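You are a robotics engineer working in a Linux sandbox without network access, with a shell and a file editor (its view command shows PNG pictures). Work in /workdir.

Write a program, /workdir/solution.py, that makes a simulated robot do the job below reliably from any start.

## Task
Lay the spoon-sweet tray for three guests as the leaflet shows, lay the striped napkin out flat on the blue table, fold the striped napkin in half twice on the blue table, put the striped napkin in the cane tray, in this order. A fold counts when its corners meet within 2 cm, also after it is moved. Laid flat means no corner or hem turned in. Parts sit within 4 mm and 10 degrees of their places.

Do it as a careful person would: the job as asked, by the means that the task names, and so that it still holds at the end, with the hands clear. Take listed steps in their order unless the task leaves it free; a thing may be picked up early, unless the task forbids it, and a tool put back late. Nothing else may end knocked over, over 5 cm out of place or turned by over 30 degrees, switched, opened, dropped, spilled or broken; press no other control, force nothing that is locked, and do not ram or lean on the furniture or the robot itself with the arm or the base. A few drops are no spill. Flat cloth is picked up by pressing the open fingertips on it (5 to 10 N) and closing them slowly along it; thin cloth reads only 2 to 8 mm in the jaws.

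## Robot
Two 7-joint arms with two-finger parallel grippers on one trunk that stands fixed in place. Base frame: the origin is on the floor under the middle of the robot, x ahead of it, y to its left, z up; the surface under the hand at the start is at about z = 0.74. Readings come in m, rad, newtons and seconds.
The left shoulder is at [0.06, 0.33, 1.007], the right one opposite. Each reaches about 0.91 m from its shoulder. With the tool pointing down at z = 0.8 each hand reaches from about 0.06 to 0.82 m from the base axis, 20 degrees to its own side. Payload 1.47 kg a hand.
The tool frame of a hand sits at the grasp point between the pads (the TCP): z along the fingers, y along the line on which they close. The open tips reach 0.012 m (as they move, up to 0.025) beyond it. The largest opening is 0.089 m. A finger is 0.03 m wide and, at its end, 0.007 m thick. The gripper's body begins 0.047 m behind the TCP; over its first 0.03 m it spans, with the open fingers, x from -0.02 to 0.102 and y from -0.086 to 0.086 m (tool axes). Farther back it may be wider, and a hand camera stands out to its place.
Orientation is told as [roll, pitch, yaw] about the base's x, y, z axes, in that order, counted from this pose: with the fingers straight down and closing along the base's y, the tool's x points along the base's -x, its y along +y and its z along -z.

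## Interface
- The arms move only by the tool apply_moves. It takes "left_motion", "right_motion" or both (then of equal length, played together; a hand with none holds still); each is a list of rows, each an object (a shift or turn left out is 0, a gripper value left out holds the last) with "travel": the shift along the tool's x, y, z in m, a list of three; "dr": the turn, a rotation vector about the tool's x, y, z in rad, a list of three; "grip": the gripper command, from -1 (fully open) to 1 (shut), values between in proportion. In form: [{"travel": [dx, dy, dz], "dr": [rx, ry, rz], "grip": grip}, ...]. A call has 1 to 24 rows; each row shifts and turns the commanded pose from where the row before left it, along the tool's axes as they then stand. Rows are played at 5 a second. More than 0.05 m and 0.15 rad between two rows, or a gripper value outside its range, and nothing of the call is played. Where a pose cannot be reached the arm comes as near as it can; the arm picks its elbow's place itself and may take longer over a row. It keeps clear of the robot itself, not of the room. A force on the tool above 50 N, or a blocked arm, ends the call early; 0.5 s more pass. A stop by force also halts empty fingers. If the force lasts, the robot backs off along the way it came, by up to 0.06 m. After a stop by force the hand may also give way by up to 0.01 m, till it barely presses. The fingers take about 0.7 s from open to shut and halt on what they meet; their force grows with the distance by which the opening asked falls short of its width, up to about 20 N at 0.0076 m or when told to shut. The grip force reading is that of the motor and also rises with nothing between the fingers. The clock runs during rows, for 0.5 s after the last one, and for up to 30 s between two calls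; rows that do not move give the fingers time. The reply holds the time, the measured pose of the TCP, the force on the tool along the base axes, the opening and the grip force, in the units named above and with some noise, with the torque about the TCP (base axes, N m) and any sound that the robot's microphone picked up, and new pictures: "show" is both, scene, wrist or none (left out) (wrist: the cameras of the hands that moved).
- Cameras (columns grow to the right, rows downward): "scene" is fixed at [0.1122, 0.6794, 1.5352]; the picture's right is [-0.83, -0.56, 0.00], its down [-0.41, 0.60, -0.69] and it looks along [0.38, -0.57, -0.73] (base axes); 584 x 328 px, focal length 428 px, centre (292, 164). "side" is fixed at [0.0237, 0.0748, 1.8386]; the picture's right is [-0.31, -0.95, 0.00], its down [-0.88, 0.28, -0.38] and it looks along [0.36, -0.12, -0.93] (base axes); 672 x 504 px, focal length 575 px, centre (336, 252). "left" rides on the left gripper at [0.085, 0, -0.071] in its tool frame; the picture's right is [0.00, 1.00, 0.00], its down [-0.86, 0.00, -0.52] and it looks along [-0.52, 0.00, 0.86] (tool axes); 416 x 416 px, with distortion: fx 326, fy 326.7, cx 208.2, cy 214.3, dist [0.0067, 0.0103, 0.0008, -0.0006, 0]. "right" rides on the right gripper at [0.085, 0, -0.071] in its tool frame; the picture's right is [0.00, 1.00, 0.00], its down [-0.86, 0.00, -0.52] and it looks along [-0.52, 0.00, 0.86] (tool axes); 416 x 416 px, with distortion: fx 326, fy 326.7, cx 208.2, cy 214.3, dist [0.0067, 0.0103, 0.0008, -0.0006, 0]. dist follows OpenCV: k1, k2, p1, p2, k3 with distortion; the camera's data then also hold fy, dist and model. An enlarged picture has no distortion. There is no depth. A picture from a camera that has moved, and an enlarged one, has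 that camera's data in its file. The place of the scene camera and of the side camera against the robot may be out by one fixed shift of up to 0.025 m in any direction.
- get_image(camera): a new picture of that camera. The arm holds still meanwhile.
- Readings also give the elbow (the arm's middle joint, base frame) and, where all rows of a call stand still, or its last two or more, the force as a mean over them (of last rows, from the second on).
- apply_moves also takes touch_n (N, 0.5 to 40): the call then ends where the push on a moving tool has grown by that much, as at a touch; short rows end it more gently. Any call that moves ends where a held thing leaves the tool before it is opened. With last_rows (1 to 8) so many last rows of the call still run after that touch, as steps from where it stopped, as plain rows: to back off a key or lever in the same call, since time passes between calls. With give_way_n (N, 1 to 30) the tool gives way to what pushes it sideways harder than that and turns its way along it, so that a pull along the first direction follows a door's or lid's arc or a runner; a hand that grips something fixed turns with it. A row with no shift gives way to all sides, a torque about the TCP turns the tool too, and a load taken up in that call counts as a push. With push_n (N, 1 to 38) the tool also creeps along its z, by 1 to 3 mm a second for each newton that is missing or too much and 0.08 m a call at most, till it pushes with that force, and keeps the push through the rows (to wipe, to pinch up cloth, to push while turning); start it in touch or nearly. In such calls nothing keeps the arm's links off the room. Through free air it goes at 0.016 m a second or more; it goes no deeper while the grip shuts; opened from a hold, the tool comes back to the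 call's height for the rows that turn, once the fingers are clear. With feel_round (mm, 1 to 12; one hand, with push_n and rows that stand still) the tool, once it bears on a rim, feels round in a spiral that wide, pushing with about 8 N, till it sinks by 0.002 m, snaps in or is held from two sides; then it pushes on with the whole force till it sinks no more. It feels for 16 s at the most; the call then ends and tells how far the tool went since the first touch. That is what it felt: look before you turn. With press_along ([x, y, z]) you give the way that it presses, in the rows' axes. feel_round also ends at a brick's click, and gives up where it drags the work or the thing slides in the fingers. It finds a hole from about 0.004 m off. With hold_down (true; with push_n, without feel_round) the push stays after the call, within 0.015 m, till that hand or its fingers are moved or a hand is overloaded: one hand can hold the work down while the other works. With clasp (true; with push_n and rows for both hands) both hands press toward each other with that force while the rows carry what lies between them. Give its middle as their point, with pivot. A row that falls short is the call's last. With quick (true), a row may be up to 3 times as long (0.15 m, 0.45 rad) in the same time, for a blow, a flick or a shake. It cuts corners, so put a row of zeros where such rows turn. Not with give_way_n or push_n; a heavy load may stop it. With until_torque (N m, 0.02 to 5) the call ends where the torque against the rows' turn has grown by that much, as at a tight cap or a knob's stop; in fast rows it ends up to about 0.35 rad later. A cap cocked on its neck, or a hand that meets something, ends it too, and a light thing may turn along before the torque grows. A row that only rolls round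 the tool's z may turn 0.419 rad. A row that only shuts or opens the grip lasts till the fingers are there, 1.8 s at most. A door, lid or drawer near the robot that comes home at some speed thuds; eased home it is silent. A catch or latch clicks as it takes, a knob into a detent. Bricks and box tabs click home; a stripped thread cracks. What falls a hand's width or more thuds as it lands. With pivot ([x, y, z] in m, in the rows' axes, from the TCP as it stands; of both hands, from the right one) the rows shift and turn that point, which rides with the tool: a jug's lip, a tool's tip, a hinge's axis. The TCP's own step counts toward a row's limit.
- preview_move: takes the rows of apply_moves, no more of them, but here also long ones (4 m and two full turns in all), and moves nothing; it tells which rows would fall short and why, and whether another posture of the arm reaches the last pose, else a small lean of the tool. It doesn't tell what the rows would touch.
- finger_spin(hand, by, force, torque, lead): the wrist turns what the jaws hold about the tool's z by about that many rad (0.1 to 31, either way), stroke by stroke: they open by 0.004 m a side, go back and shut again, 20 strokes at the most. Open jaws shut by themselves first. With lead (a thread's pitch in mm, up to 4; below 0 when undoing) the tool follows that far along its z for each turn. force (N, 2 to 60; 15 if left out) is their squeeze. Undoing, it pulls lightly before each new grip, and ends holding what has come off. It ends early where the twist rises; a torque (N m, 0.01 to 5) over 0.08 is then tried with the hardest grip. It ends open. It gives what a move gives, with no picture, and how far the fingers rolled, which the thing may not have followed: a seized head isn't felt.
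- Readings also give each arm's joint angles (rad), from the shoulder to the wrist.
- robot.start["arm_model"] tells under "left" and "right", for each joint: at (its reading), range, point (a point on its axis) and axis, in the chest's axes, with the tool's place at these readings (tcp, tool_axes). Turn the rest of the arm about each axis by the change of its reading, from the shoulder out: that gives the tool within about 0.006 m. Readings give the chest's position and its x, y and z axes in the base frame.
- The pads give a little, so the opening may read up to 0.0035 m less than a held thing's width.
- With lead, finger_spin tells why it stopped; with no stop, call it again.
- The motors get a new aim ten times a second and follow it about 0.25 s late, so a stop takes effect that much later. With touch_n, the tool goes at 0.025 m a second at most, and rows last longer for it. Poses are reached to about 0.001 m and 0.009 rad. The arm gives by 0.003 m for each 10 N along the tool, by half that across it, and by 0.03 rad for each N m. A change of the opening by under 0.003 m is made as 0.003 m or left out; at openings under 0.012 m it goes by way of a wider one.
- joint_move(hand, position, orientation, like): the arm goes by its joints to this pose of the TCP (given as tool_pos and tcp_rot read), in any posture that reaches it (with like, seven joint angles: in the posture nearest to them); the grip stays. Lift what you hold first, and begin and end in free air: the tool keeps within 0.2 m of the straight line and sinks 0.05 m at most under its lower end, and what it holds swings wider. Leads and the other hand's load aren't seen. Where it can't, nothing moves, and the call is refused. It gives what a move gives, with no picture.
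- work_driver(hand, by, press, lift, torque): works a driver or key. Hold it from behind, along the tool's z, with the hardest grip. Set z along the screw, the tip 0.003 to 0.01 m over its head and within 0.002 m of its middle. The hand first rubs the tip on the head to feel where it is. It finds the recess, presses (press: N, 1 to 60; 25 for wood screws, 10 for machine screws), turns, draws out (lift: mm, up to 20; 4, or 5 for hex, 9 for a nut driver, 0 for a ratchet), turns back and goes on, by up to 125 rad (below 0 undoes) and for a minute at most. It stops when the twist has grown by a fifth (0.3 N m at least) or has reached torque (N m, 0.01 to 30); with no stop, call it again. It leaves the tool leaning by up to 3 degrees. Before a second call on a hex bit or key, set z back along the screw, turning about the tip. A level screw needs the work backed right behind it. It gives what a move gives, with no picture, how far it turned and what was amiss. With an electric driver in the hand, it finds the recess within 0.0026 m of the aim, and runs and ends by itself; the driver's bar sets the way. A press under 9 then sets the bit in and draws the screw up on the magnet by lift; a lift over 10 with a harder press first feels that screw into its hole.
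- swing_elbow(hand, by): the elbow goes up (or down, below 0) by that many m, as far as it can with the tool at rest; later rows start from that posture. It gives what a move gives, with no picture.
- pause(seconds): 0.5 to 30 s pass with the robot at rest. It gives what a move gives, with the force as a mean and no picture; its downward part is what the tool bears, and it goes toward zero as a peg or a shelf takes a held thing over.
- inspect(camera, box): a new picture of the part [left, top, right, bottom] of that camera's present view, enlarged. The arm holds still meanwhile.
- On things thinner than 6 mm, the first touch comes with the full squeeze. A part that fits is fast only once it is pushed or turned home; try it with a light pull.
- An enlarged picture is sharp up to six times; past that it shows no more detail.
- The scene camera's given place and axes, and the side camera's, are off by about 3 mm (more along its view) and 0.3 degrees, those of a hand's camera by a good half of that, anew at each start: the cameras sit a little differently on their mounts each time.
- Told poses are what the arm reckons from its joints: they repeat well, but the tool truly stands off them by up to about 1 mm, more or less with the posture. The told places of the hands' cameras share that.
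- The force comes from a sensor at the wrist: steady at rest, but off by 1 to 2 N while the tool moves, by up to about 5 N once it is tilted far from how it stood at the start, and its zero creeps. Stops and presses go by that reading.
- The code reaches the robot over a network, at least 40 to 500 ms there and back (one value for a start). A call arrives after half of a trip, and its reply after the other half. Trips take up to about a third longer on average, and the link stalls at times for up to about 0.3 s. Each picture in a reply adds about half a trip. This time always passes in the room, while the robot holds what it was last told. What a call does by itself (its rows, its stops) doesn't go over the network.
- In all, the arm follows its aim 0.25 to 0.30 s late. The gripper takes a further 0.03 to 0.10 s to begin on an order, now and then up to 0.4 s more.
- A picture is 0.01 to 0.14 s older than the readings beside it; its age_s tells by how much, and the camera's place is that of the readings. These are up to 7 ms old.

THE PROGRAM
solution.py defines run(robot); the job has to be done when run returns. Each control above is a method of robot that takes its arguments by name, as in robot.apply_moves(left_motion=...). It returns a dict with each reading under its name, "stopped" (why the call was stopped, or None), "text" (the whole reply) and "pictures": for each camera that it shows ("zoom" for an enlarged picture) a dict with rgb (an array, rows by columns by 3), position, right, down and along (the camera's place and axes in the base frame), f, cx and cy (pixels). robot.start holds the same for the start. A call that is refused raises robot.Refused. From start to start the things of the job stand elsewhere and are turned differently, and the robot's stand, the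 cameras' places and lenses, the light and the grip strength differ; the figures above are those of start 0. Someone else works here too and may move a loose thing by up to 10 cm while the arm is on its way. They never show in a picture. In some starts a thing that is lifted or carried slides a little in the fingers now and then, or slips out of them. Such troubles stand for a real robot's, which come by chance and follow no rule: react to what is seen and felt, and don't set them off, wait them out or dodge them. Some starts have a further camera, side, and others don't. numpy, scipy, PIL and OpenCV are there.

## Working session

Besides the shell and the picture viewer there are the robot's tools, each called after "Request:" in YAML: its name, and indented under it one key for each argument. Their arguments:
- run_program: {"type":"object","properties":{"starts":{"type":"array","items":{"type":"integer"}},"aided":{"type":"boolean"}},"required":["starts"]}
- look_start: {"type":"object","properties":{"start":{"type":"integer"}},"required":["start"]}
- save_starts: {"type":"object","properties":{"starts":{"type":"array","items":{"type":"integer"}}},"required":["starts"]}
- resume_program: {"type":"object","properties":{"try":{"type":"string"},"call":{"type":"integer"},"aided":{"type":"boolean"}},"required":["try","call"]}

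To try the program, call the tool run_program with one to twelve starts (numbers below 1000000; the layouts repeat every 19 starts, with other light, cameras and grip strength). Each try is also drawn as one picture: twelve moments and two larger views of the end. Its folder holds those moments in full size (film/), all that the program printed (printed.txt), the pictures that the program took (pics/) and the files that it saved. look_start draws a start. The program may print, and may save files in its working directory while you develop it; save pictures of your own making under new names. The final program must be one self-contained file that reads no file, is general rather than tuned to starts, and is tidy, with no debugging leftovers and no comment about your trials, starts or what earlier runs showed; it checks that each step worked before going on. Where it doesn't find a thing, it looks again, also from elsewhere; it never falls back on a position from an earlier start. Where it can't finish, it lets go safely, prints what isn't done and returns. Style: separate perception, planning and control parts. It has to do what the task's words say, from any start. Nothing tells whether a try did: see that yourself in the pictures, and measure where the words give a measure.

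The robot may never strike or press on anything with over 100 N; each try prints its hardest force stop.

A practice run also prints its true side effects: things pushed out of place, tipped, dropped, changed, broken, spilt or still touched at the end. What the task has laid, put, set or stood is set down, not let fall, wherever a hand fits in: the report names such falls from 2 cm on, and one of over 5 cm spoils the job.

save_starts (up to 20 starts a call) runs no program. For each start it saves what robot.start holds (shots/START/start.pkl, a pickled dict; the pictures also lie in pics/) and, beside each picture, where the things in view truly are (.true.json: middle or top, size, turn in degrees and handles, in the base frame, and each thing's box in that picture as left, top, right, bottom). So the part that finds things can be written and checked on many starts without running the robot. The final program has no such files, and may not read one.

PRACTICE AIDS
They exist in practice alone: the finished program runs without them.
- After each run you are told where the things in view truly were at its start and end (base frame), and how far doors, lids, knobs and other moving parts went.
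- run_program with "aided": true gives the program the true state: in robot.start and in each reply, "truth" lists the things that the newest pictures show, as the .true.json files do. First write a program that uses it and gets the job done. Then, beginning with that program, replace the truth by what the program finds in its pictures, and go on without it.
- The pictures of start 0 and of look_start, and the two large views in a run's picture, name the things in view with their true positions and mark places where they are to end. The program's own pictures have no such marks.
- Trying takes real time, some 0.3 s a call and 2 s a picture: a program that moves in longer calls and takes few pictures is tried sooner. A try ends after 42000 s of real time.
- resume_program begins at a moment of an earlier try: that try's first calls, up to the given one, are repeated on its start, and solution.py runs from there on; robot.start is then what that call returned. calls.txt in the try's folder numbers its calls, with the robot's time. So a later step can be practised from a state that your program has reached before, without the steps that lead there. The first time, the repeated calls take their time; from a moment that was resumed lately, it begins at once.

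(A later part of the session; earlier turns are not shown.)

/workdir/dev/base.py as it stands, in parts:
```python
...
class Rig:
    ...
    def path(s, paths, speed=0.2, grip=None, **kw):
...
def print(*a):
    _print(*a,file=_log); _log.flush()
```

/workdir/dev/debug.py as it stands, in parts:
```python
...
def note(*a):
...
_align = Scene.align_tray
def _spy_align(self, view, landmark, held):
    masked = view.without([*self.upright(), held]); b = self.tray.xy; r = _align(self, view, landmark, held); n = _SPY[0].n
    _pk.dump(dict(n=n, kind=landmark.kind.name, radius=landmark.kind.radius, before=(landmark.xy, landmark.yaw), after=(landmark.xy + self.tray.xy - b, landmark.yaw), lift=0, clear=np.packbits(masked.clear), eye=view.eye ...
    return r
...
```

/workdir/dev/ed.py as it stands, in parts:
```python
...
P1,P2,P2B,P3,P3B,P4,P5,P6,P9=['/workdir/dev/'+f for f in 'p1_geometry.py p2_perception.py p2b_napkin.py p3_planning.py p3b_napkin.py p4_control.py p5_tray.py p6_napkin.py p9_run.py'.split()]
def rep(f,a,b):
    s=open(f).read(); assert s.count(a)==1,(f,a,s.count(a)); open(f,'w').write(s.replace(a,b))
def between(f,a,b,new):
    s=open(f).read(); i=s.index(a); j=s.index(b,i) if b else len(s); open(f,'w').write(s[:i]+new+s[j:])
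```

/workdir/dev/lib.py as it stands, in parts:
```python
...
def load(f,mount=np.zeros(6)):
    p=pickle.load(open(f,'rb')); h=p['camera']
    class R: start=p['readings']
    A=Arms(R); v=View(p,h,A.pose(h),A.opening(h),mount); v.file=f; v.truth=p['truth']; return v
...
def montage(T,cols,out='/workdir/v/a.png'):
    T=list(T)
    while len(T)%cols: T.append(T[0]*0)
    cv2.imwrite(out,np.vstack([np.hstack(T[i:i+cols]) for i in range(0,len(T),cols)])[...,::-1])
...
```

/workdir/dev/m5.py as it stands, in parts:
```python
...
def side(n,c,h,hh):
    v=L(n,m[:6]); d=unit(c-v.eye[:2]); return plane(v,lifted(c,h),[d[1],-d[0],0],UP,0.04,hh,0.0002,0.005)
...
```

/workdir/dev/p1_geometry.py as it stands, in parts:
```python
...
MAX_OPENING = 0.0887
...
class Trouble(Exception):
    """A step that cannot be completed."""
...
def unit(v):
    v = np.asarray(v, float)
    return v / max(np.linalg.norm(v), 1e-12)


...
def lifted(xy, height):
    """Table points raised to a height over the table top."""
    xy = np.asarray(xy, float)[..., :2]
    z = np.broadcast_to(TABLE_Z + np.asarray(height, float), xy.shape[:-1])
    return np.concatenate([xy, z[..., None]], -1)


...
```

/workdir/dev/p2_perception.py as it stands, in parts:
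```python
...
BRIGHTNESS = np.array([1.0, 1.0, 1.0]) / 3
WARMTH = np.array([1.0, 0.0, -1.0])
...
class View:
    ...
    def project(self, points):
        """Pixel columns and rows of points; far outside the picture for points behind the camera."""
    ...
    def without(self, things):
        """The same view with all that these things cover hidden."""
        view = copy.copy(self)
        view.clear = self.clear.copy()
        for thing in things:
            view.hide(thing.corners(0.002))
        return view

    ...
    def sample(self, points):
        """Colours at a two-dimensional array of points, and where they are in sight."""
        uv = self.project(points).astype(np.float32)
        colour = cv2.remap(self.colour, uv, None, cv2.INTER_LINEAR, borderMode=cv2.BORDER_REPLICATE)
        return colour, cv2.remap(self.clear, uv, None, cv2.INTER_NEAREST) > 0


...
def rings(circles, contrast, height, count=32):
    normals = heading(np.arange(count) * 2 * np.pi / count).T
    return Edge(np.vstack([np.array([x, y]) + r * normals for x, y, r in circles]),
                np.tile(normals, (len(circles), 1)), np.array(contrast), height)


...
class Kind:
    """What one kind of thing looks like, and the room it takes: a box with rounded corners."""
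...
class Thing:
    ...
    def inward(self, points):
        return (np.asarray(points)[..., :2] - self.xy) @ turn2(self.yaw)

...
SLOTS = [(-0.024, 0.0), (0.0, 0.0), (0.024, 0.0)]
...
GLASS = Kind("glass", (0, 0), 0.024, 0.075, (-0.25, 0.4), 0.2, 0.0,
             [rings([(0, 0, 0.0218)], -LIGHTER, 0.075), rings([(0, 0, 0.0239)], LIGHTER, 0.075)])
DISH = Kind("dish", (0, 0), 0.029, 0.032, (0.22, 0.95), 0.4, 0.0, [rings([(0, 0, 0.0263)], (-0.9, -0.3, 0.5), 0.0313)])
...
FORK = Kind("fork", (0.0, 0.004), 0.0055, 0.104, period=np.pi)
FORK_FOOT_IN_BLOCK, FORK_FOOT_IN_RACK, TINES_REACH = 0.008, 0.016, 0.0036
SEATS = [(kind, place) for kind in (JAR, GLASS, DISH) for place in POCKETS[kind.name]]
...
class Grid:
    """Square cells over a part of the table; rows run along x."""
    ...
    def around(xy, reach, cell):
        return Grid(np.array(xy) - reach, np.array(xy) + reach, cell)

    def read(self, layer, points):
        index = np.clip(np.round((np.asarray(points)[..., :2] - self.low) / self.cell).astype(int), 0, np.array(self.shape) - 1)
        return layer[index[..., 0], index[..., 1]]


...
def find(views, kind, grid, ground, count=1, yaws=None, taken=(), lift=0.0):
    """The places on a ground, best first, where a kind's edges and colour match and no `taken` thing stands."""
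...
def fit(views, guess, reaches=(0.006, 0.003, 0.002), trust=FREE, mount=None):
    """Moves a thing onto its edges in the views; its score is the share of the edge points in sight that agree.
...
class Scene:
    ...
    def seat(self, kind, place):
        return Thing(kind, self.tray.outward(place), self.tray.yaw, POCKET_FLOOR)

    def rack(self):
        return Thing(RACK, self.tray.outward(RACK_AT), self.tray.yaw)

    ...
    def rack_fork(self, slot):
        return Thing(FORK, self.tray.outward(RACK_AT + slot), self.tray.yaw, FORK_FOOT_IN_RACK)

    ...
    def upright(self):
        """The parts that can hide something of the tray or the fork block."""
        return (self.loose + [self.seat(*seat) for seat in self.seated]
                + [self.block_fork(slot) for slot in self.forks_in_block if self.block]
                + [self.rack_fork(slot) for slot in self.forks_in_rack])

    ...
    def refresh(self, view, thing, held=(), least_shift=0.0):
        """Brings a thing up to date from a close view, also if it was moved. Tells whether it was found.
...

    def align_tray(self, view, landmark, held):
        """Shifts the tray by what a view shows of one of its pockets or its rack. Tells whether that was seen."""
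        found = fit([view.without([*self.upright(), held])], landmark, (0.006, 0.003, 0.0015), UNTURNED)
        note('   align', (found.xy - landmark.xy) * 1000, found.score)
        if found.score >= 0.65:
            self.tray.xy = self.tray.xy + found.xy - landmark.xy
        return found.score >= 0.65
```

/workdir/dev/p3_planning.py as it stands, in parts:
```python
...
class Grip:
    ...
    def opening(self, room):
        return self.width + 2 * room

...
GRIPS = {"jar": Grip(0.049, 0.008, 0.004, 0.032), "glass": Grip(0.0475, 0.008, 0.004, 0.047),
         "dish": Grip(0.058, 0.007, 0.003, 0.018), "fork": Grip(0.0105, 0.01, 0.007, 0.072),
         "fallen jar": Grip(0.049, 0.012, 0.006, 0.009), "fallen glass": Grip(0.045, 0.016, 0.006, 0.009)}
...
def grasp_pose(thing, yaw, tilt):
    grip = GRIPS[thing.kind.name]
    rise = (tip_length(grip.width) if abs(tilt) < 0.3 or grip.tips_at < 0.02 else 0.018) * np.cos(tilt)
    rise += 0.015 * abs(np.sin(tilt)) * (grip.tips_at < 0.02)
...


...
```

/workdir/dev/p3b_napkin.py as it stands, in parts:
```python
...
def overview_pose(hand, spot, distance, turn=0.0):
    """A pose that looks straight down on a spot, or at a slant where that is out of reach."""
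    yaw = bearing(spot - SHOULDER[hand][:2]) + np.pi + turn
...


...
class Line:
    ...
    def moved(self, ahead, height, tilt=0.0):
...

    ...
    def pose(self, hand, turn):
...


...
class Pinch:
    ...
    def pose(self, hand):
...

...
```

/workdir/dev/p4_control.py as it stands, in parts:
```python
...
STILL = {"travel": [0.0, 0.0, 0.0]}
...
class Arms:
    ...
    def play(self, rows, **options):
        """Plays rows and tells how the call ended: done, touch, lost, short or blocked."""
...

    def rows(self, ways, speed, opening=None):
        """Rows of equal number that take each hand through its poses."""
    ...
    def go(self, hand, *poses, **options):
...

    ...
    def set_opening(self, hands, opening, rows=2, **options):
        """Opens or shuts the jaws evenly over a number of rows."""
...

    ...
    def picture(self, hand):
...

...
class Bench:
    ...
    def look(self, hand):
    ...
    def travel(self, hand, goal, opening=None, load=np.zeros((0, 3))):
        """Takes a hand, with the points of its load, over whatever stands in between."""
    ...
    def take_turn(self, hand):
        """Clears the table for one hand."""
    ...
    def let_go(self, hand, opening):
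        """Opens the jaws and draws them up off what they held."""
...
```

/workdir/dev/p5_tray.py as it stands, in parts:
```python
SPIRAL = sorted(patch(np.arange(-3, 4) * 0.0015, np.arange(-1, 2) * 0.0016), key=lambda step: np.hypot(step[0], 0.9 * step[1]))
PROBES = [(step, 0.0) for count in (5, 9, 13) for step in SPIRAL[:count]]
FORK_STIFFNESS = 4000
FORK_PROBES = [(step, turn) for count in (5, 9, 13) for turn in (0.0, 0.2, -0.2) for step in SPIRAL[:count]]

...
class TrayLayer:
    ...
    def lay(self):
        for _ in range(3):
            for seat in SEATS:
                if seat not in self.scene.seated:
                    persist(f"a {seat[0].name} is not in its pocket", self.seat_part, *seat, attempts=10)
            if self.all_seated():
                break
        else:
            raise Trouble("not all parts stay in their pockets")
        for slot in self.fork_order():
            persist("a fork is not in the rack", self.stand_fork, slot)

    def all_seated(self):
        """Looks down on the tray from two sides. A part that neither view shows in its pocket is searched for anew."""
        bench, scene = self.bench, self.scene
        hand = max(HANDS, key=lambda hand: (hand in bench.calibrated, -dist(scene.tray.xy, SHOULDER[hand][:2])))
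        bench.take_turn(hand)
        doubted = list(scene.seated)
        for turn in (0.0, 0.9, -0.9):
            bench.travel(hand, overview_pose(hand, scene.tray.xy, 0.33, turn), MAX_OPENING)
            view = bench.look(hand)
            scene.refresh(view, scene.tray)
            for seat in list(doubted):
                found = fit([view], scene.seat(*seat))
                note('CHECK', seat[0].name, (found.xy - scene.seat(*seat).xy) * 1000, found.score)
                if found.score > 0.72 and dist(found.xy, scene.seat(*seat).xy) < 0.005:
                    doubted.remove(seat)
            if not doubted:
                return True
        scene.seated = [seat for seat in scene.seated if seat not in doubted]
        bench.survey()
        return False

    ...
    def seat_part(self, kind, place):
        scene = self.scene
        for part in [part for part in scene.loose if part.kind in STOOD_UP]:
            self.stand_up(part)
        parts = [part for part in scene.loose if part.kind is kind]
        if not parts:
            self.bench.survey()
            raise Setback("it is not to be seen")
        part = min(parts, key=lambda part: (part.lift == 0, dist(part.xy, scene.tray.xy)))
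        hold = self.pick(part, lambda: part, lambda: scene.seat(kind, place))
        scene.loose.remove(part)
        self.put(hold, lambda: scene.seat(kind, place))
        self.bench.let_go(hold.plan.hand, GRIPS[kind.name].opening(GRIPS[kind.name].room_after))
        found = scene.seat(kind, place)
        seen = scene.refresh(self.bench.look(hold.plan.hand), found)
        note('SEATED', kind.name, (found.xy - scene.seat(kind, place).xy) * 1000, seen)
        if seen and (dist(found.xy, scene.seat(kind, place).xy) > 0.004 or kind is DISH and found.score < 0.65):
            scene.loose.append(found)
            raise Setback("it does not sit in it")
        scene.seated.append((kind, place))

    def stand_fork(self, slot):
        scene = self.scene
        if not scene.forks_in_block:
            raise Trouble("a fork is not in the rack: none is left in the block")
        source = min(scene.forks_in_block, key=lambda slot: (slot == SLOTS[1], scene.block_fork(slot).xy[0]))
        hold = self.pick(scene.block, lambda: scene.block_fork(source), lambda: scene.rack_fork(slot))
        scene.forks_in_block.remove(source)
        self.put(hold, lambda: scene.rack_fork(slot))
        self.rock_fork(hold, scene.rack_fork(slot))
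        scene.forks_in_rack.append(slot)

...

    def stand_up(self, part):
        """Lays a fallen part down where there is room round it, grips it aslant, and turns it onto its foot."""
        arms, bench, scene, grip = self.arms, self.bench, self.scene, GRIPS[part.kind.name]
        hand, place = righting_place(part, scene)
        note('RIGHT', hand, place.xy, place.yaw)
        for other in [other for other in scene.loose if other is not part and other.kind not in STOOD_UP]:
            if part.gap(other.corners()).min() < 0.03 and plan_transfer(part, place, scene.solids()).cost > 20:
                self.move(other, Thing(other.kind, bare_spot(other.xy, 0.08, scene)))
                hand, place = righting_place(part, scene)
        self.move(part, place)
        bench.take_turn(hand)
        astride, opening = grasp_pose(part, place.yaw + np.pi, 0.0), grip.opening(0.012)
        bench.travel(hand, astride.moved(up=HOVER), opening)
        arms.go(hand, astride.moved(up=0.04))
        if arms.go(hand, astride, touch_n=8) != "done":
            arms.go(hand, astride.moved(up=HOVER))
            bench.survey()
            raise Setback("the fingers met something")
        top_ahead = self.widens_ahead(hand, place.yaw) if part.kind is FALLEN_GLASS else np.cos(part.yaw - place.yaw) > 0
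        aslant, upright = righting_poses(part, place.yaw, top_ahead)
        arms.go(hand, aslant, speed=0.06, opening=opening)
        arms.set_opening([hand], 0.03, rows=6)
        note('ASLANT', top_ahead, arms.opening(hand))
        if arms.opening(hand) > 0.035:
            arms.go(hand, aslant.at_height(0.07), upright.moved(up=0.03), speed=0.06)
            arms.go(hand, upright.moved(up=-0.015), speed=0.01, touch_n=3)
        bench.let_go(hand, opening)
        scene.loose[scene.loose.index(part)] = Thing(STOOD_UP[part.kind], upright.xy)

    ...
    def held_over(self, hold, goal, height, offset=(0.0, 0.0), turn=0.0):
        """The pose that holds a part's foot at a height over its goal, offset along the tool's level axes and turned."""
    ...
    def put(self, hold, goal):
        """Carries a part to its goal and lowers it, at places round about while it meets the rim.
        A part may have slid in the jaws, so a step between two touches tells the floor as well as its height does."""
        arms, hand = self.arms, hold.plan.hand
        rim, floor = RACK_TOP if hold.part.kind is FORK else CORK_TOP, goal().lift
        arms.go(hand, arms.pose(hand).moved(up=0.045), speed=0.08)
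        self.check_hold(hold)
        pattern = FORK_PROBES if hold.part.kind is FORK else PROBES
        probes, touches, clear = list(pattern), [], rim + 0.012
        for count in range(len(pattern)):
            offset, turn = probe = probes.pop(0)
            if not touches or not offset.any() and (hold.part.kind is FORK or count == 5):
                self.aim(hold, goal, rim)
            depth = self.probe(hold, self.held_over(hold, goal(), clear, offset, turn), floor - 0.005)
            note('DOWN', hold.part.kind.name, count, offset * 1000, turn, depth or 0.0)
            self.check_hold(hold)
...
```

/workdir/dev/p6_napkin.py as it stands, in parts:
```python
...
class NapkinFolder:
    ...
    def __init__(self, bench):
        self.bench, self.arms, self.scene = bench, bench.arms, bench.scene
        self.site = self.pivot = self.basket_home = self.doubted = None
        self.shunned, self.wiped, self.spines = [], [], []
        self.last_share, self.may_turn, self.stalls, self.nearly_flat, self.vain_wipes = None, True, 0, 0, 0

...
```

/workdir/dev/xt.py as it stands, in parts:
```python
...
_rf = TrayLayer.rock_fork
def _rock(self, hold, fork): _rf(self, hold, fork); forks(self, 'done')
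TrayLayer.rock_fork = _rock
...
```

```bash
cd /workdir/dev; for k in jar glass dish; do echo $k; grep -h "^CHECK $k" ../runs/06[56]*/log.txt | awk '{print $NF}' | sort -n | head -24 | tr '\n' ' '; grep -h "^CHECK $k" ../runs/06[56]*/log.txt | wc -l; done; for d in ../runs/06[56]*; do echo -n "${d: -3}: "; grep -h "^DOWN" $d/log.txt | awk '{if($3==0&&NR>1)printf "%s%d ",k,c; k=substr($2,1,1); c=$3} END{print k c}'; done; grep -h "^mount" ../runs/066_start297/log.txt; grep -n "refresh dish" ../runs/066_start297/log.txt | tail -5; grep -h -B1 "^SEATED dish" ../runs/06[56]*/log.txt | grep refresh | awk '{print $NF}' | sort -n | head -20 | tr '\n' ' '
```

```text
jar
0.9688 0.9688 0.9688 1.0 1.0 1.0 1.0 1.0 1.0 1.0 1.0 1.0 1.0 1.0 1.0 1.0 1.0 1.0 1.0 1.0 1.0 1.0 22
glass
0.8594 0.8906 0.8906 0.8906 0.9062 0.9107 0.92 0.9219 0.9219 0.9219 0.9219 0.9375 0.9375 0.9375 0.9375 0.9375 0.9444 0.9531 0.9531 0.9531 0.9531 0.9531 0.9531 0.9531 66
dish
0.7419 1.0 1.0 1.0 1.0 1.0 1.0 1.0 1.0 1.0 1.0 1.0 1.0 1.0 1.0 1.0 1.0 1.0 1.0 1.0 1.0 1.0 1.0 1.0 66
280: j0 g0 g2 g2 d0 d0 d0 f8 f4 f0
281: j0 g26 g1 g0 g1 d0 d0 d0 f1 f1 f0
282: j0 g0 g4
283: j0 g0
284: j0 g12 g0 g0 d0 d0 d0 f5 f0 f3
285: j0 g0 g0 g0 d0 d0 d0 f16 f0 f0
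286: j0 g0 g1 g0 d0 d0 d0 f0 f5 f0
287: j0 g0 g0 g0 d0 d0 d0 f5 f5 f0
288: j0 g2 g3 g0 d0 d0 d0 f16 f26
289: j1 g1 g1 g6 d0 d0 d0 f8 f12 f0
290: j0 g0 g0 g2 d0 d0 d0 f5 f3 f0
291: j0 g0 g1 g5 d0 d0 d0 f8 f14 f0
292: j0 g0 g0 g0 d0 d0 d0 f0 f0 f0
293: j0 g0 g0 g0 d0 d0 d1 f3 f0 f0
294: j0 g0 g0 g23 d0 d1 d3 f0 f10 f0
295: j0 g0 g0 g0 d0 d0 d0 f1 f10 f0
296: j0 g0 g2 g2 d0 d0 d0 f2 f10 f2
297: j0 g0 g3 g3 d0 d0 d26 f0 f10 f0
298: j0 g0 g0 g0 d0 d0 d0 f1 f1 f0
299: j0 g0 g0 g26 g4 g1 d2 d26 d0 d0 f0 f10 f0
300: j0 g0 g0 g0 d0 d0 d0 f5 f3 f0
301: j0 g0 g4 g0 d0 d0 d0 f0 f0 f10
302: j0 g0 g7 g0 d0 d0 d0 f2 f10 f0
309: j0 g0 g4 g5 d0 d0 d9 f4 f0 f0
mount left [-0.2309 -0.5992 -1.2317  1.1549 -1.129  -0.6197] 0.9757
mount right [ 0.6698  1.023  -0.552   0.1104  0.7688  0.1936] 0.9937
238:   refresh dish [0.5394 0.1679] [-0.0017  0.0021] 0.0 1.0
243:   refresh dish [0.3547 0.3684] [-0.0001 -0.0001] 0.0 1.0
259:   refresh dish [0.5425 0.233 ] [-0.0003  0.0022] 0.0 1.0
264:   refresh dish [0.654  0.6201] [0.0013 0.0017] 0.0 1.0
440:   refresh dish [0.5434 0.2964] [-0.0006  0.0007] 0.0 0.6562
0.6562 0.9032 1.0 1.0 1.0 1.0 1.0 1.0 1.0 1.0 1.0 1.0 1.0 1.0 1.0 1.0 1.0 1.0 1.0 1.0 
```

```bash
cd /workdir/dev; cat ed.py; grep -n "def viewing_pose" -A12 p3_planning.py; sed -n 1,30p p3_planning.py | grep -n "TILTS\|Grip" ; grep -n "class Grip" -A16 p3_planning.py; cat mock.py | head -60
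```

```text
def sub(f,a,b,n=1):
    f='/workdir/dev/'+f; s=open(f).read(); assert s.count(a)>=1,(f,a); open(f,'w').write(s.replace(a,b) if n==0 else s.replace(a,b,n))
def cut(f,a,b,new):
    f='/workdir/dev/'+f; s=open(f).read(); i=s.index(a); j=s.index(b,i) if b else len(s); open(f,'w').write(s[:i]+new+s[j:])
P1,P2,P2B,P3,P3B,P4,P5,P6,P9=['/workdir/dev/'+f for f in 'p1_geometry.py p2_perception.py p2b_napkin.py p3_planning.py p3b_napkin.py p4_control.py p5_tray.py p6_napkin.py p9_run.py'.split()]
def rep(f,a,b):
    s=open(f).read(); assert s.count(a)==1,(f,a,s.count(a)); open(f,'w').write(s.replace(a,b))
def between(f,a,b,new):
    s=open(f).read(); i=s.index(a); j=s.index(b,i) if b else len(s); open(f,'w').write(s[:i]+new+s[j:])
11:TILTS = (0.0, -0.2, 0.2, -0.4, 0.4, -0.55)
16:class Grip:
30:GRIPS = {"jar": Grip(0.049, 0.008, 0.004, 0.032), "glass": Grip(0.0475, 0.008, 0.004, 0.047),
16:class Grip:
17-    """How a kind is held: its width, the room left on each side before and after, and how high the fingertips are."""
18-    width: float
19-    room_before: float
20-    room_after: float
21-    tips_at: float
22-
23-    def opening(self, room):
24-        return self.width + 2 * room
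25-
26-    def holds(self, opening):
27-        return abs(opening - self.width + 0.0015) < 0.004
28-
29-
30-GRIPS = {"jar": Grip(0.049, 0.008, 0.004, 0.032), "glass": Grip(0.0475, 0.008, 0.004, 0.047),
31-         "dish": Grip(0.058, 0.007, 0.003, 0.018), "fork": Grip(0.0105, 0.01, 0.007, 0.072),
32-         "fallen jar": Grip(0.049, 0.012, 0.006, 0.009), "fallen glass": Grip(0.045, 0.016, 0.006, 0.009)}
# kinematic stand-in, only to catch exceptions
import sys; sys.path.insert(0,'/workdir/dev')
from t5 import *
import lib
class Mock:
    class Refused(Exception): pass
    def __init__(s,v):
        s.start=dict(v.picture['readings']); s.r=dict(s.start); s.v=v; s.n=0; s.floor=0.026; s.held=0.002; s.calls=[]
    def put(s,h,p,R):
        s.r[h+'_tool_pos']=list(p); s.r[h+'_tcp_rot']=list(Rotation.from_matrix(R@TOOL_DOWN).as_euler('xyz'))
        P=Pose.from_axes(p,R,0); j=list(s.r[h+'_joint angles']); j[6]=(arm_posture(h,P)[2]-np.pi)*SIDE[h]; j[2]=0; s.r[h+'_joint angles']=j
    def apply_moves(s,touch_n=None,**kw):
        s.n+=1; s.r=dict(s.r,stopped=None,text=''); L=set()
        for h in HANDS:
            rows=kw.get(h+'_motion')
            if rows is None: continue
            assert 1<=len(rows)<=24; L.add(len(rows))
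            p=np.array(s.r[h+'_tool_pos']); R=Rotation.from_euler('xyz',s.r[h+'_tcp_rot']).as_matrix()@TOOL_DOWN
            for r in rows:
                t=np.array(r.get('travel',[0,0,0])); d=np.array(r.get('dr',[0,0,0.])); assert np.linalg.norm(t)<=0.05 and np.linalg.norm(d)<=0.15 and abs(r.get('grip',0))<=1 and len(t)==3,r
                p=p+R@t; R=R@rotation(d)
                if 'grip' in r: s.r[h+'_width']=max((1-r['grip'])/2*MAX_OPENING,s.held); s.r[h+'_grip_force']=20*(r['grip']>0.95)
                if touch_n and p[2]-TABLE_Z<s.floor: p[2]=TABLE_Z+s.floor; s.r['stopped']='as was asked'; break
            s.put(h,p,R); s.calls.append((h,Pose.from_axes(p,R,0),reach_margin(h,Pose.from_axes(p,R,0))))
        assert len(L)==1
        return s.r
    def get_image(s,camera): return {'pictures':{camera:s.v.picture}}
    def pause(s,**k): return s.r
    swing_elbow=joint_move=pause
def setup(d,n):
    for l in open(d+'/log.txt'):
        if l.startswith('SITE'): x=[float(a) for a in re.findall(r'-?\d+\.\d*',l)]; site=Thing(NAPKIN,np.array(x[:2]),x[2])
    v=load(f'{d}/c{n:03d}.pkl'); t=[t for t in v.truth if t['name']=='striped napkin'][0]
    S=scene_of(d); S.loose=[]; S.seated=[(k,p) for k in (JAR,GLASS,DISH) for p in POCKETS[k.name]]; S.forks_in_block=[]; S.forks_in_rack=list(SLOTS)
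    O=[q for q in S.solids() if q is not S.basket]; pv=plan_pivot(site,O); S.basket.xy=S.basket.xy+plan_shift(S.basket,site,pv,S.table,O)
    B=Bench(Mock(v)); B.scene=S; F=NapkinFolder(B); F.site=site; F.pivot=pv; F.spine=0.0; c=Cloth([v],Grid.around(t['centre'][:2],0.28,0.001),S); F.view=lambda:c
    return F,c
if __name__=='__main__':
    d='/workdir/runs/031_start160'
    F,c=setup(d,486); F.flatten(c)
    F,c=setup(d,347); F.flatten(c); F.flatten(c)
    for i in range(5): F.flatten(c)
    F.turn(c,3.0,F.site.xy)
    F,c=setup('/workdir/runs/045_start247',652); F.flatten(c); F.flatten(c)
    F,c=setup(d,401); F.fold(c,0)
    F,c=setup(d,416); F.arms.robot.held=0.003; F.spines=[1.57]; F.fold(c,1); print(F.arms.robot.n)
    F.find_basket=lambda: F.bench.look('right'); F.arms.robot.held=0.004; F.scene.refresh=lambda *a,**k: True
    try: F.stow(setup(d,431)[1])
    except Setback as e: print(e)
    F.scoop(scooping_place(F.scene.table)); F.lay_in_basket()
    F.fetch(Thing(NAPKIN,F.scene.basket.xy))
    try: F.slide_basket(F.scene.basket.xy+0.05)
    except Setback as e: print(e)
    T=TrayLayer(F.bench); S=F.scene; S.forks_in_block=list(SLOTS); S.forks_in_rack=[]; F.arms.robot.held=0.0102; F.bench.calibrated=set(HANDS); F.arms.robot.floor=0.1; _p=T.put; T.put=lambda *a:(setattr(F.arms.robot,"floor",0.113),_p(*a)); S.align_tray=lambda *a:True
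    _f=F.arms.force; F.arms.force=lambda h: -4000*max(0,(F.arms.pose(h).xy-S.rack_fork(SLOTS[0]).xy)@F.arms.pose(h).R[:2,1]-0.0135)*F.arms.pose(h).R[:,1]
    T.stand_fork(SLOTS[0])
```

```bash
cd /workdir/dev; cat > /tmp/e.py <<'E'
import sys; sys.path.insert(0,'/workdir/dev')
from ed import *
rep(P2,'FORK_FOOT_IN_BLOCK, FORK_FOOT_IN_RACK, TINES_REACH','FORK_TOP = Kind("fork top", (0, 0), 0.0055, 0.1, (0.1, 0.9), 0.2, 0.0, [rings([(0, 0, 0.0054)], -1.5 * BRIGHTNESS, 0.0985, 24)])\nFORK_FOOT_IN_BLOCK, FORK_FOOT_IN_RACK, TINES_REACH')
rep(P2,'''    def align_tray(self, view, landmark, held):
        """Shifts the tray by what a view shows of one of its pockets or its rack. Tells whether that was seen."""
        found = fit([view.without([*self.upright(), held])], landmark''','''    def fork_lean(self, view, slot):
        """How far beside its slot a view from above shows the top of a fork in the rack."""
        fork = self.rack_fork(slot)
        tops = find([view], FORK_TOP, Grid.around(fork.xy, 0.022, 0.0005), Thing(Kind("lane", (0.0, 0.007), 0.0, 0.0), fork.xy, fork.yaw), lift=fork.lift)
        note('LEAN', slot[0], [(1000 * fork.inward(top.xy), top.match, top.score) for top in tops])
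        return max([abs(fork.inward(top.xy)[1]) for top in tops], default=0.0)

    def align_tray(self, view, landmark, *held):
        """Shifts the tray by what a view shows of one of its pockets or its rack. Tells whether that was seen."""
        found = fit([view.without([*self.upright(), *held])], landmark''')
rep(P5,'''FORK_STIFFNESS = 4000
''','''DISH_PROBES = [(step, 0.0) for step in SPIRAL[:13]]
FORK_STIFFNESS, ROCKING_OPENING, FORK_LEAN_LIMIT = 4000, 0.036, 0.0075
''')
rep(P5,'''pattern = FORK_PROBES if hold.part.kind is FORK else PROBES''','''pattern = {FORK: FORK_PROBES, DISH: DISH_PROBES}.get(hold.part.kind, PROBES)''')
rep(P5,'''self.bench, self.arms, self.scene = bench, bench.arms, bench.scene
''','''self.bench, self.arms, self.scene = bench, bench.arms, bench.scene
        self.fork_holds = {}
''')
rep(P5,'''self.stand_fork, slot)
''','''self.stand_fork, slot)
        self.straighten_forks()
''')
rep(P5,'found.score > 0.72 and','found.score > (0.75 if seat[0] is GLASS else 0.85) and')
rep(P5,'kind is DISH and found.score < 0.65','kind is DISH and found.score < 0.75')
between(P5,'        self.rock_fork(hold, scene.rack_fork(slot))','    def stand_up(','''        self.arms.set_opening([hold.plan.hand], GRIPS["fork"].opening(GRIPS["fork"].room_after), rows=4)
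        self.fork_holds[slot] = hold
        self.rock_fork(slot)
        scene.forks_in_rack.append(slot)

    def rocking_pose(self, slot):
        """The pose with the fingertips beside the top of a fork in the rack."""
        hold, fork = self.fork_holds[slot], self.scene.rack_fork(slot)
        return grasp_pose(fork, self.held_over(hold, fork, 0.0).yaw, hold.plan.tilt).moved(up=0.02)

    def rock_fork(self, slot):
        """Nudges a fork's handle until the slot stops it, which turns the tines square.
        Then nudges it back a little past upright, where it rests against the slot's side."""
        arms, hand, middle = self.arms, self.fork_holds[slot].plan.hand, self.rocking_pose(slot)
        across = unit(middle.R[:2, 1])

        def push(shift):
            arms.play({hand: arms.rows({hand: [middle.moved(across * shift)]}, 0.02, ROCKING_OPENING)[hand] + [STILL] * 3})
            return (arms.pose(hand).xy - middle.xy) @ across, arms.force(hand)[:2] @ across

        push(0.0)
        _, free = push(0.011)
        for shift in np.arange(0.0175, 0.028, 0.0008):
            reached, force = push(shift)
            if free - force > 1.2:
                break
        else:
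            self.bench.let_go(hand, ROCKING_OPENING)
            raise Trouble("a fork does not stand in the rack")
        back = reached - (free - force) / FORK_STIFFNESS - ROCKING_OPENING - 0.0009
        push(back + 0.004)
        if push(back + 0.0003)[0] > back + 0.0009:
            push(back + 0.0003)
        note('ROCK', 1000 * (back + ROCKING_OPENING + 0.0009), free - force, 1000 * ((arms.pose(hand).xy - middle.xy) @ across - back))
        arms.go(hand, arms.pose(hand).moved(across * 0.001, 0.016), speed=0.01)
        self.bench.let_go(hand, ROCKING_OPENING)

    def straighten_forks(self):
        """Looks down on the rack, and rocks those forks again that lean too far."""
        bench, scene = self.bench, self.scene
        hand = self.fork_holds[scene.forks_in_rack[-1]].plan.hand
        for _ in range(4):
            bench.take_turn(hand)
            bench.travel(hand, overview_pose(hand, scene.rack().xy, 0.31), MAX_OPENING)
            view = bench.look(hand)
            scene.refresh(view, scene.tray, least_shift=0.004)
            scene.align_tray(view, scene.rack())
            leaning = [slot for slot in SLOTS if scene.fork_lean(view, slot) > FORK_LEAN_LIMIT]
            if not leaning:
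                return
            for slot in leaning:
                hand = self.fork_holds[slot].plan.hand
                bench.take_turn(hand)
                bench.travel(hand, self.rocking_pose(slot).moved(up=0.04), ROCKING_OPENING)
                self.rock_fork(slot)

''')
E
python3 /tmp/e.py; grep -n "def viewing_pose" -A12 p*.py | cut -c1-170; sed -i 's/def _spy_align(self, view, landmark, held):/def _spy_align(self, view, landmark, *held):/; s/masked = view.without(\[\*self.upright(), held\]); b = self.tray.xy; r = _align(self, view, landmark, held)/masked = view.without([*self.upright(), *held]); b = self.tray.xy; r = _align(self, view, landmark, *held)/' debug.py; sed -i 's/def _rock(self, hold, fork): _rf(self, hold, fork); forks/def _rock(self, slot): _rf(self, slot); forks/' xt.py; sed -i 's/-0.0135)\*F.arms/-0.021)*F.arms/' mock.py; cat >> mock.py <<'E'
    S.forks_in_rack=list(SLOTS); T.fork_holds={s:T.fork_holds[SLOTS[0]] for s in SLOTS}; _fl=S.fork_lean; S.fork_lean=lambda v,s:_fl(v,s)+0.01*(s==SLOTS[0]); T.straighten_forks(); print('ok')
E
OMP_NUM_THREADS=1 python3 mock.py 2>&1 | tail -5
```

```text
p1_geometry.py:157:def viewing_pose(target, distance, yaw, slant, row=0.0):
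p1_geometry.py-158-    """The tool pose whose camera sees a point from that distance, `slant` off the vertical toward `yaw`,
p1_geometry.py-159-    `row` rad above the picture's middle."""
p1_geometry.py-160-    pose = Pose([0, 0, 0], yaw, heading(yaw) * (slant + row - CAMERA_PITCH))
p1_geometry.py-161-    sight = np.append(heading(yaw) * np.sin(slant), -np.cos(slant))
p1_geometry.py-162-    return pose.at(np.asarray(target, float) - distance * sight - pose.R @ CAMERA_AT)
p1_geometry.py-163-
p1_geometry.py-164-
p1_geometry.py-165-def tip_length(opening):
p1_geometry.py-166-    """How far the fingertips reach beyond the TCP."""
p1_geometry.py-167-    return float(np.interp(opening, [0.0, 0.02, 0.04, 0.05, 0.062, 0.075, MAX_OPENING],
p1_geometry.py-168-                           [0.0248, 0.025, 0.024, 0.0228, 0.0208, 0.0175, 0.012]))
LEAN -0.024 []
LEAN 0.0 []
LEAN 0.024 []
ROCK 21.0 1.9999999999999327 0.3000000000000277
ok
```

```bash
cd /workdir/dev; sed -n 1,40p lib.py | cut -c1-200; cat > t79.py <<'E'
import sys,re,glob; sys.path.insert(0,'/workdir/dev')
from lib import *
for d in sorted(glob.glob('/workdir/runs/066*')):
    L=open(d+'/log.txt').read().split('\n'); k=[i for i,l in enumerate(L) if l.startswith('PLAN fork')][0]
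    n=[int(re.match(r'  #(\d+)',l)[1]) for l in L[k:] if ' pic ' in l and 'hover' in l][0]
    v=load(d+'/c%03d.pkl'%n); out=[]
    for t in v.truth:
        if t['name']=='sweet fork':
            f=Thing(FORK,np.array(t['centre'][:2]),np.radians(t['yaw']),0.008)
            tops=find([v],FORK_TOP,Grid.around(f.xy,0.022,0.0005),Thing(Kind('lane',(0,0.007),0,0),f.xy,f.yaw),lift=0.008)
            for p in tops: out.append('%s m%.2f s%.2f w%.2f'%(np.round(1000*f.inward(p.xy),1),p.match,p.score,v.sample(lifted(p.xy,0.108)[None,None])[0][0,0]@WARMTH))
            if not tops: out.append('none')
    print(d[-3:],*out)
E
OMP_NUM_THREADS=1 python3 t79.py
```

```text
import glob,pickle,sys,os
_src=''.join(open(f).read() for f in sorted(glob.glob('/workdir/dev/p[0-9]*.py'),key=lambda f:f.replace('_','0')))
def note(*a): print(*a)
exec(compile(_src,'src','exec'))
np.set_printoptions(precision=4,suppress=True,linewidth=200)
def load(f,mount=np.zeros(6)):
    p=pickle.load(open(f,'rb')); h=p['camera']
    class R: start=p['readings']
    A=Arms(R); v=View(p,h,A.pose(h),A.opening(h),mount); v.file=f; v.truth=p['truth']; return v
def views(d,mount=np.zeros(6)): return [load(f,mount) for f in sorted(glob.glob(f'/workdir/runs/{d}/c*.pkl'))]
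def known(V,name):
    o={}
    for v in V:
        for t in v.truth or []:
            if t['name']==name and 'centre' in t: o[tuple(t['centre'])]=t
    return list(o.values())
def montage(T,cols,out='/workdir/v/a.png'):
    T=list(T)
    while len(T)%cols: T.append(T[0]*0)
    cv2.imwrite(out,np.vstack([np.hstack(T[i:i+cols]) for i in range(0,len(T),cols)])[...,::-1])
def plane(v,o,a,b,ha,hb,res,step=0.01,grid=0.3):
    S,T=np.meshgrid(np.arange(-ha,ha,res),np.arange(hb,-hb,-res))
    uv=v.project(np.array(o)+S[...,None]*np.array(a)+T[...,None]*np.array(b)).astype(np.float32)
    im=cv2.remap(v.picture['rgb'],uv,None,cv2.INTER_CUBIC); ov=im.copy()
    for k in range(-40,41):
        u=int(round((k*step+ha)/res)); w=int(round((hb-k*step)/res)); col=(255,0,0) if k==0 else (255,255,0) if k%5==0 else (255,255,255)
        cv2.line(ov,(u,0),(u,5000),col,1); cv2.line(ov,(0,w),(5000,w),col,1)
    return cv2.addWeighted(im,1-grid,ov,grid,0)
def overlay(v,things,scale=1.0,label=''):
    im=v.picture['rgb'].copy(); im[v.clear==0]=(im[v.clear==0]*0.6+(0,0,60)).astype(np.uint8); im=cv2.resize(im,None,fx=scale,fy=scale,interpolation=cv2.INTER_CUBIC if scale>=1 else cv2.INTER_AREA)
    for t in things:
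        (pts,nrm,h,rays),n=sight_edges(v,t,0.002); r=misfit(v,(pts,nrm,h,rays),t)
        for e in t.kind.edges:
            P=t.outward(e.points); N=e.normals@turn2(t.yaw).T; H=t.lift+e.height
            for u in v.project(lifted(P,H)): cv2.circle(im,tuple(((u+0.5)*scale).astype(int).tolist()),1,(255,0,0),-1)
        for u,a in zip(v.project(lifted(t.outward(pts),h+t.lift)),r): cv2.circle(im,tuple(((u+0.5)*scale).astype(int).tolist()),1,(0,255,0) if abs(a)<1.5 else (255,255,0),-1)
    cv2.putText(im,v.file.split('/')[-1][:-4]+' '+label,(4,14),0,0.45,(255,255,0),1)
    return im
def refreshes(d,pat='*'):
    out=[]
292 [-2.8 -3.3] m0.81 s1.00 w0.60 [-2.3 -3. ] m0.86 s0.96 w0.56 [-1.9  1.9] m0.84 s0.92 w0.60
293 [ 0.8 -2.8] m0.77 s0.96 w0.43 [ 0.4 -3.2] m0.82 s0.96 w0.40 [0.8 2.1] m0.88 s0.92 w0.37
294 [-2.7 -0.7] m0.80 s0.96 w0.53 [-2.2 -1.4] m0.81 s0.96 w0.53 [-1.2  4.3] m0.90 s0.88 w0.58
295 [-0.9 -3.3] m0.86 s0.88 w0.53 [-1.  -4.1] m0.86 s0.88 w0.54 [-0.  2.] m0.86 s0.96 w0.53
296 [-0.9 -1. ] m0.82 s0.92 w0.61 [ 0. -1.] m0.89 s0.96 w0.60 [-0.5  4. ] m0.92 s0.88 w0.60
297 [-4.7 -3.7] m0.81 s1.00 w0.47 [-4.5 -3.4] m0.81 s1.00 w0.44 [-3.9  2.1] m0.86 s0.79 w0.51
298 none none none
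299 [ 0.8 -4.8] m0.65 s0.58 w0.30 [ 1.2 -5.5] m0.84 s0.92 w0.29 [ 1.4 -0.2] m0.74 s0.83 w0.33
300 none none none
301 none none none
302 [-0.2 -0.6] m0.78 s1.00 w0.45 [ 0.4 -0.7] m0.85 s0.92 w0.44 [1.2 4.7] m0.92 s0.92 w0.39
309 [ 1.4 -2. ] m0.83 s0.83 w0.60 [ 1.3 -2.5] m0.89 s0.96 w0.60 [2.1 3.2] m0.90 s0.92 w0.59
```

```bash
cd /workdir/dev; cat > t80.py <<'E'
import sys,re,glob; sys.path.insert(0,'/workdir/dev')
from lib import *
T=[]
for s in (298,300,301):
    d='/workdir/runs/066_start%d'%s
    L=open(d+'/log.txt').read().split('\n'); k=[i for i,l in enumerate(L) if l.startswith('PLAN fork')][0]
    n=[int(re.match(r'  #(\d+)',l)[1]) for l in L[k:] if ' pic ' in l and 'hover' in l][0]
    v=load(d+'/c%03d.pkl'%n); T.append(v.picture['rgb'])
    for t in v.truth:
        if t['name']=='sweet fork': print(s,[round(float(v.sample(lifted(np.array(t['centre'][:2])+(0,e),0.105)[None,None])[0][0,0]@WARMTH),2) for e in (-0.002,0,0.002)],v.project(lifted(np.array(t['centre'][:2]),0.105)))
montage(T,3)
E
OMP_NUM_THREADS=1 python3 t80.py
```

```text
298 [0.28, 0.25, 0.27] [486.7151 220.2225]
298 [0.07, 0.07, 0.07] [509.4164 198.105 ]
298 [1.03, 0.93, 0.93] [530.7262 170.7773]
300 [0.59, 0.57, 0.54] [399.1886 293.9558]
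300 [0.56, 0.55, 0.53] [423.9135 277.2365]
300 [0.56, 0.55, 0.55] [444.9546 255.484 ]
301 [0.54, 0.44, 0.41] [460.5044 263.0226]
301 [0.19, 0.19, 0.23] [476.5175 238.3124]
301 [0.87, 0.79, 0.72] [485.6536 210.2311]
```

View /workdir/v/a.png

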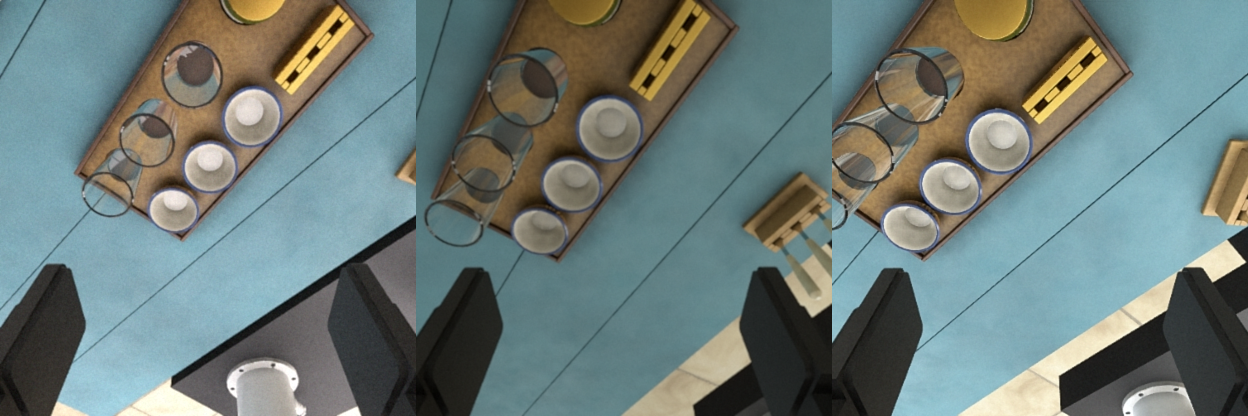

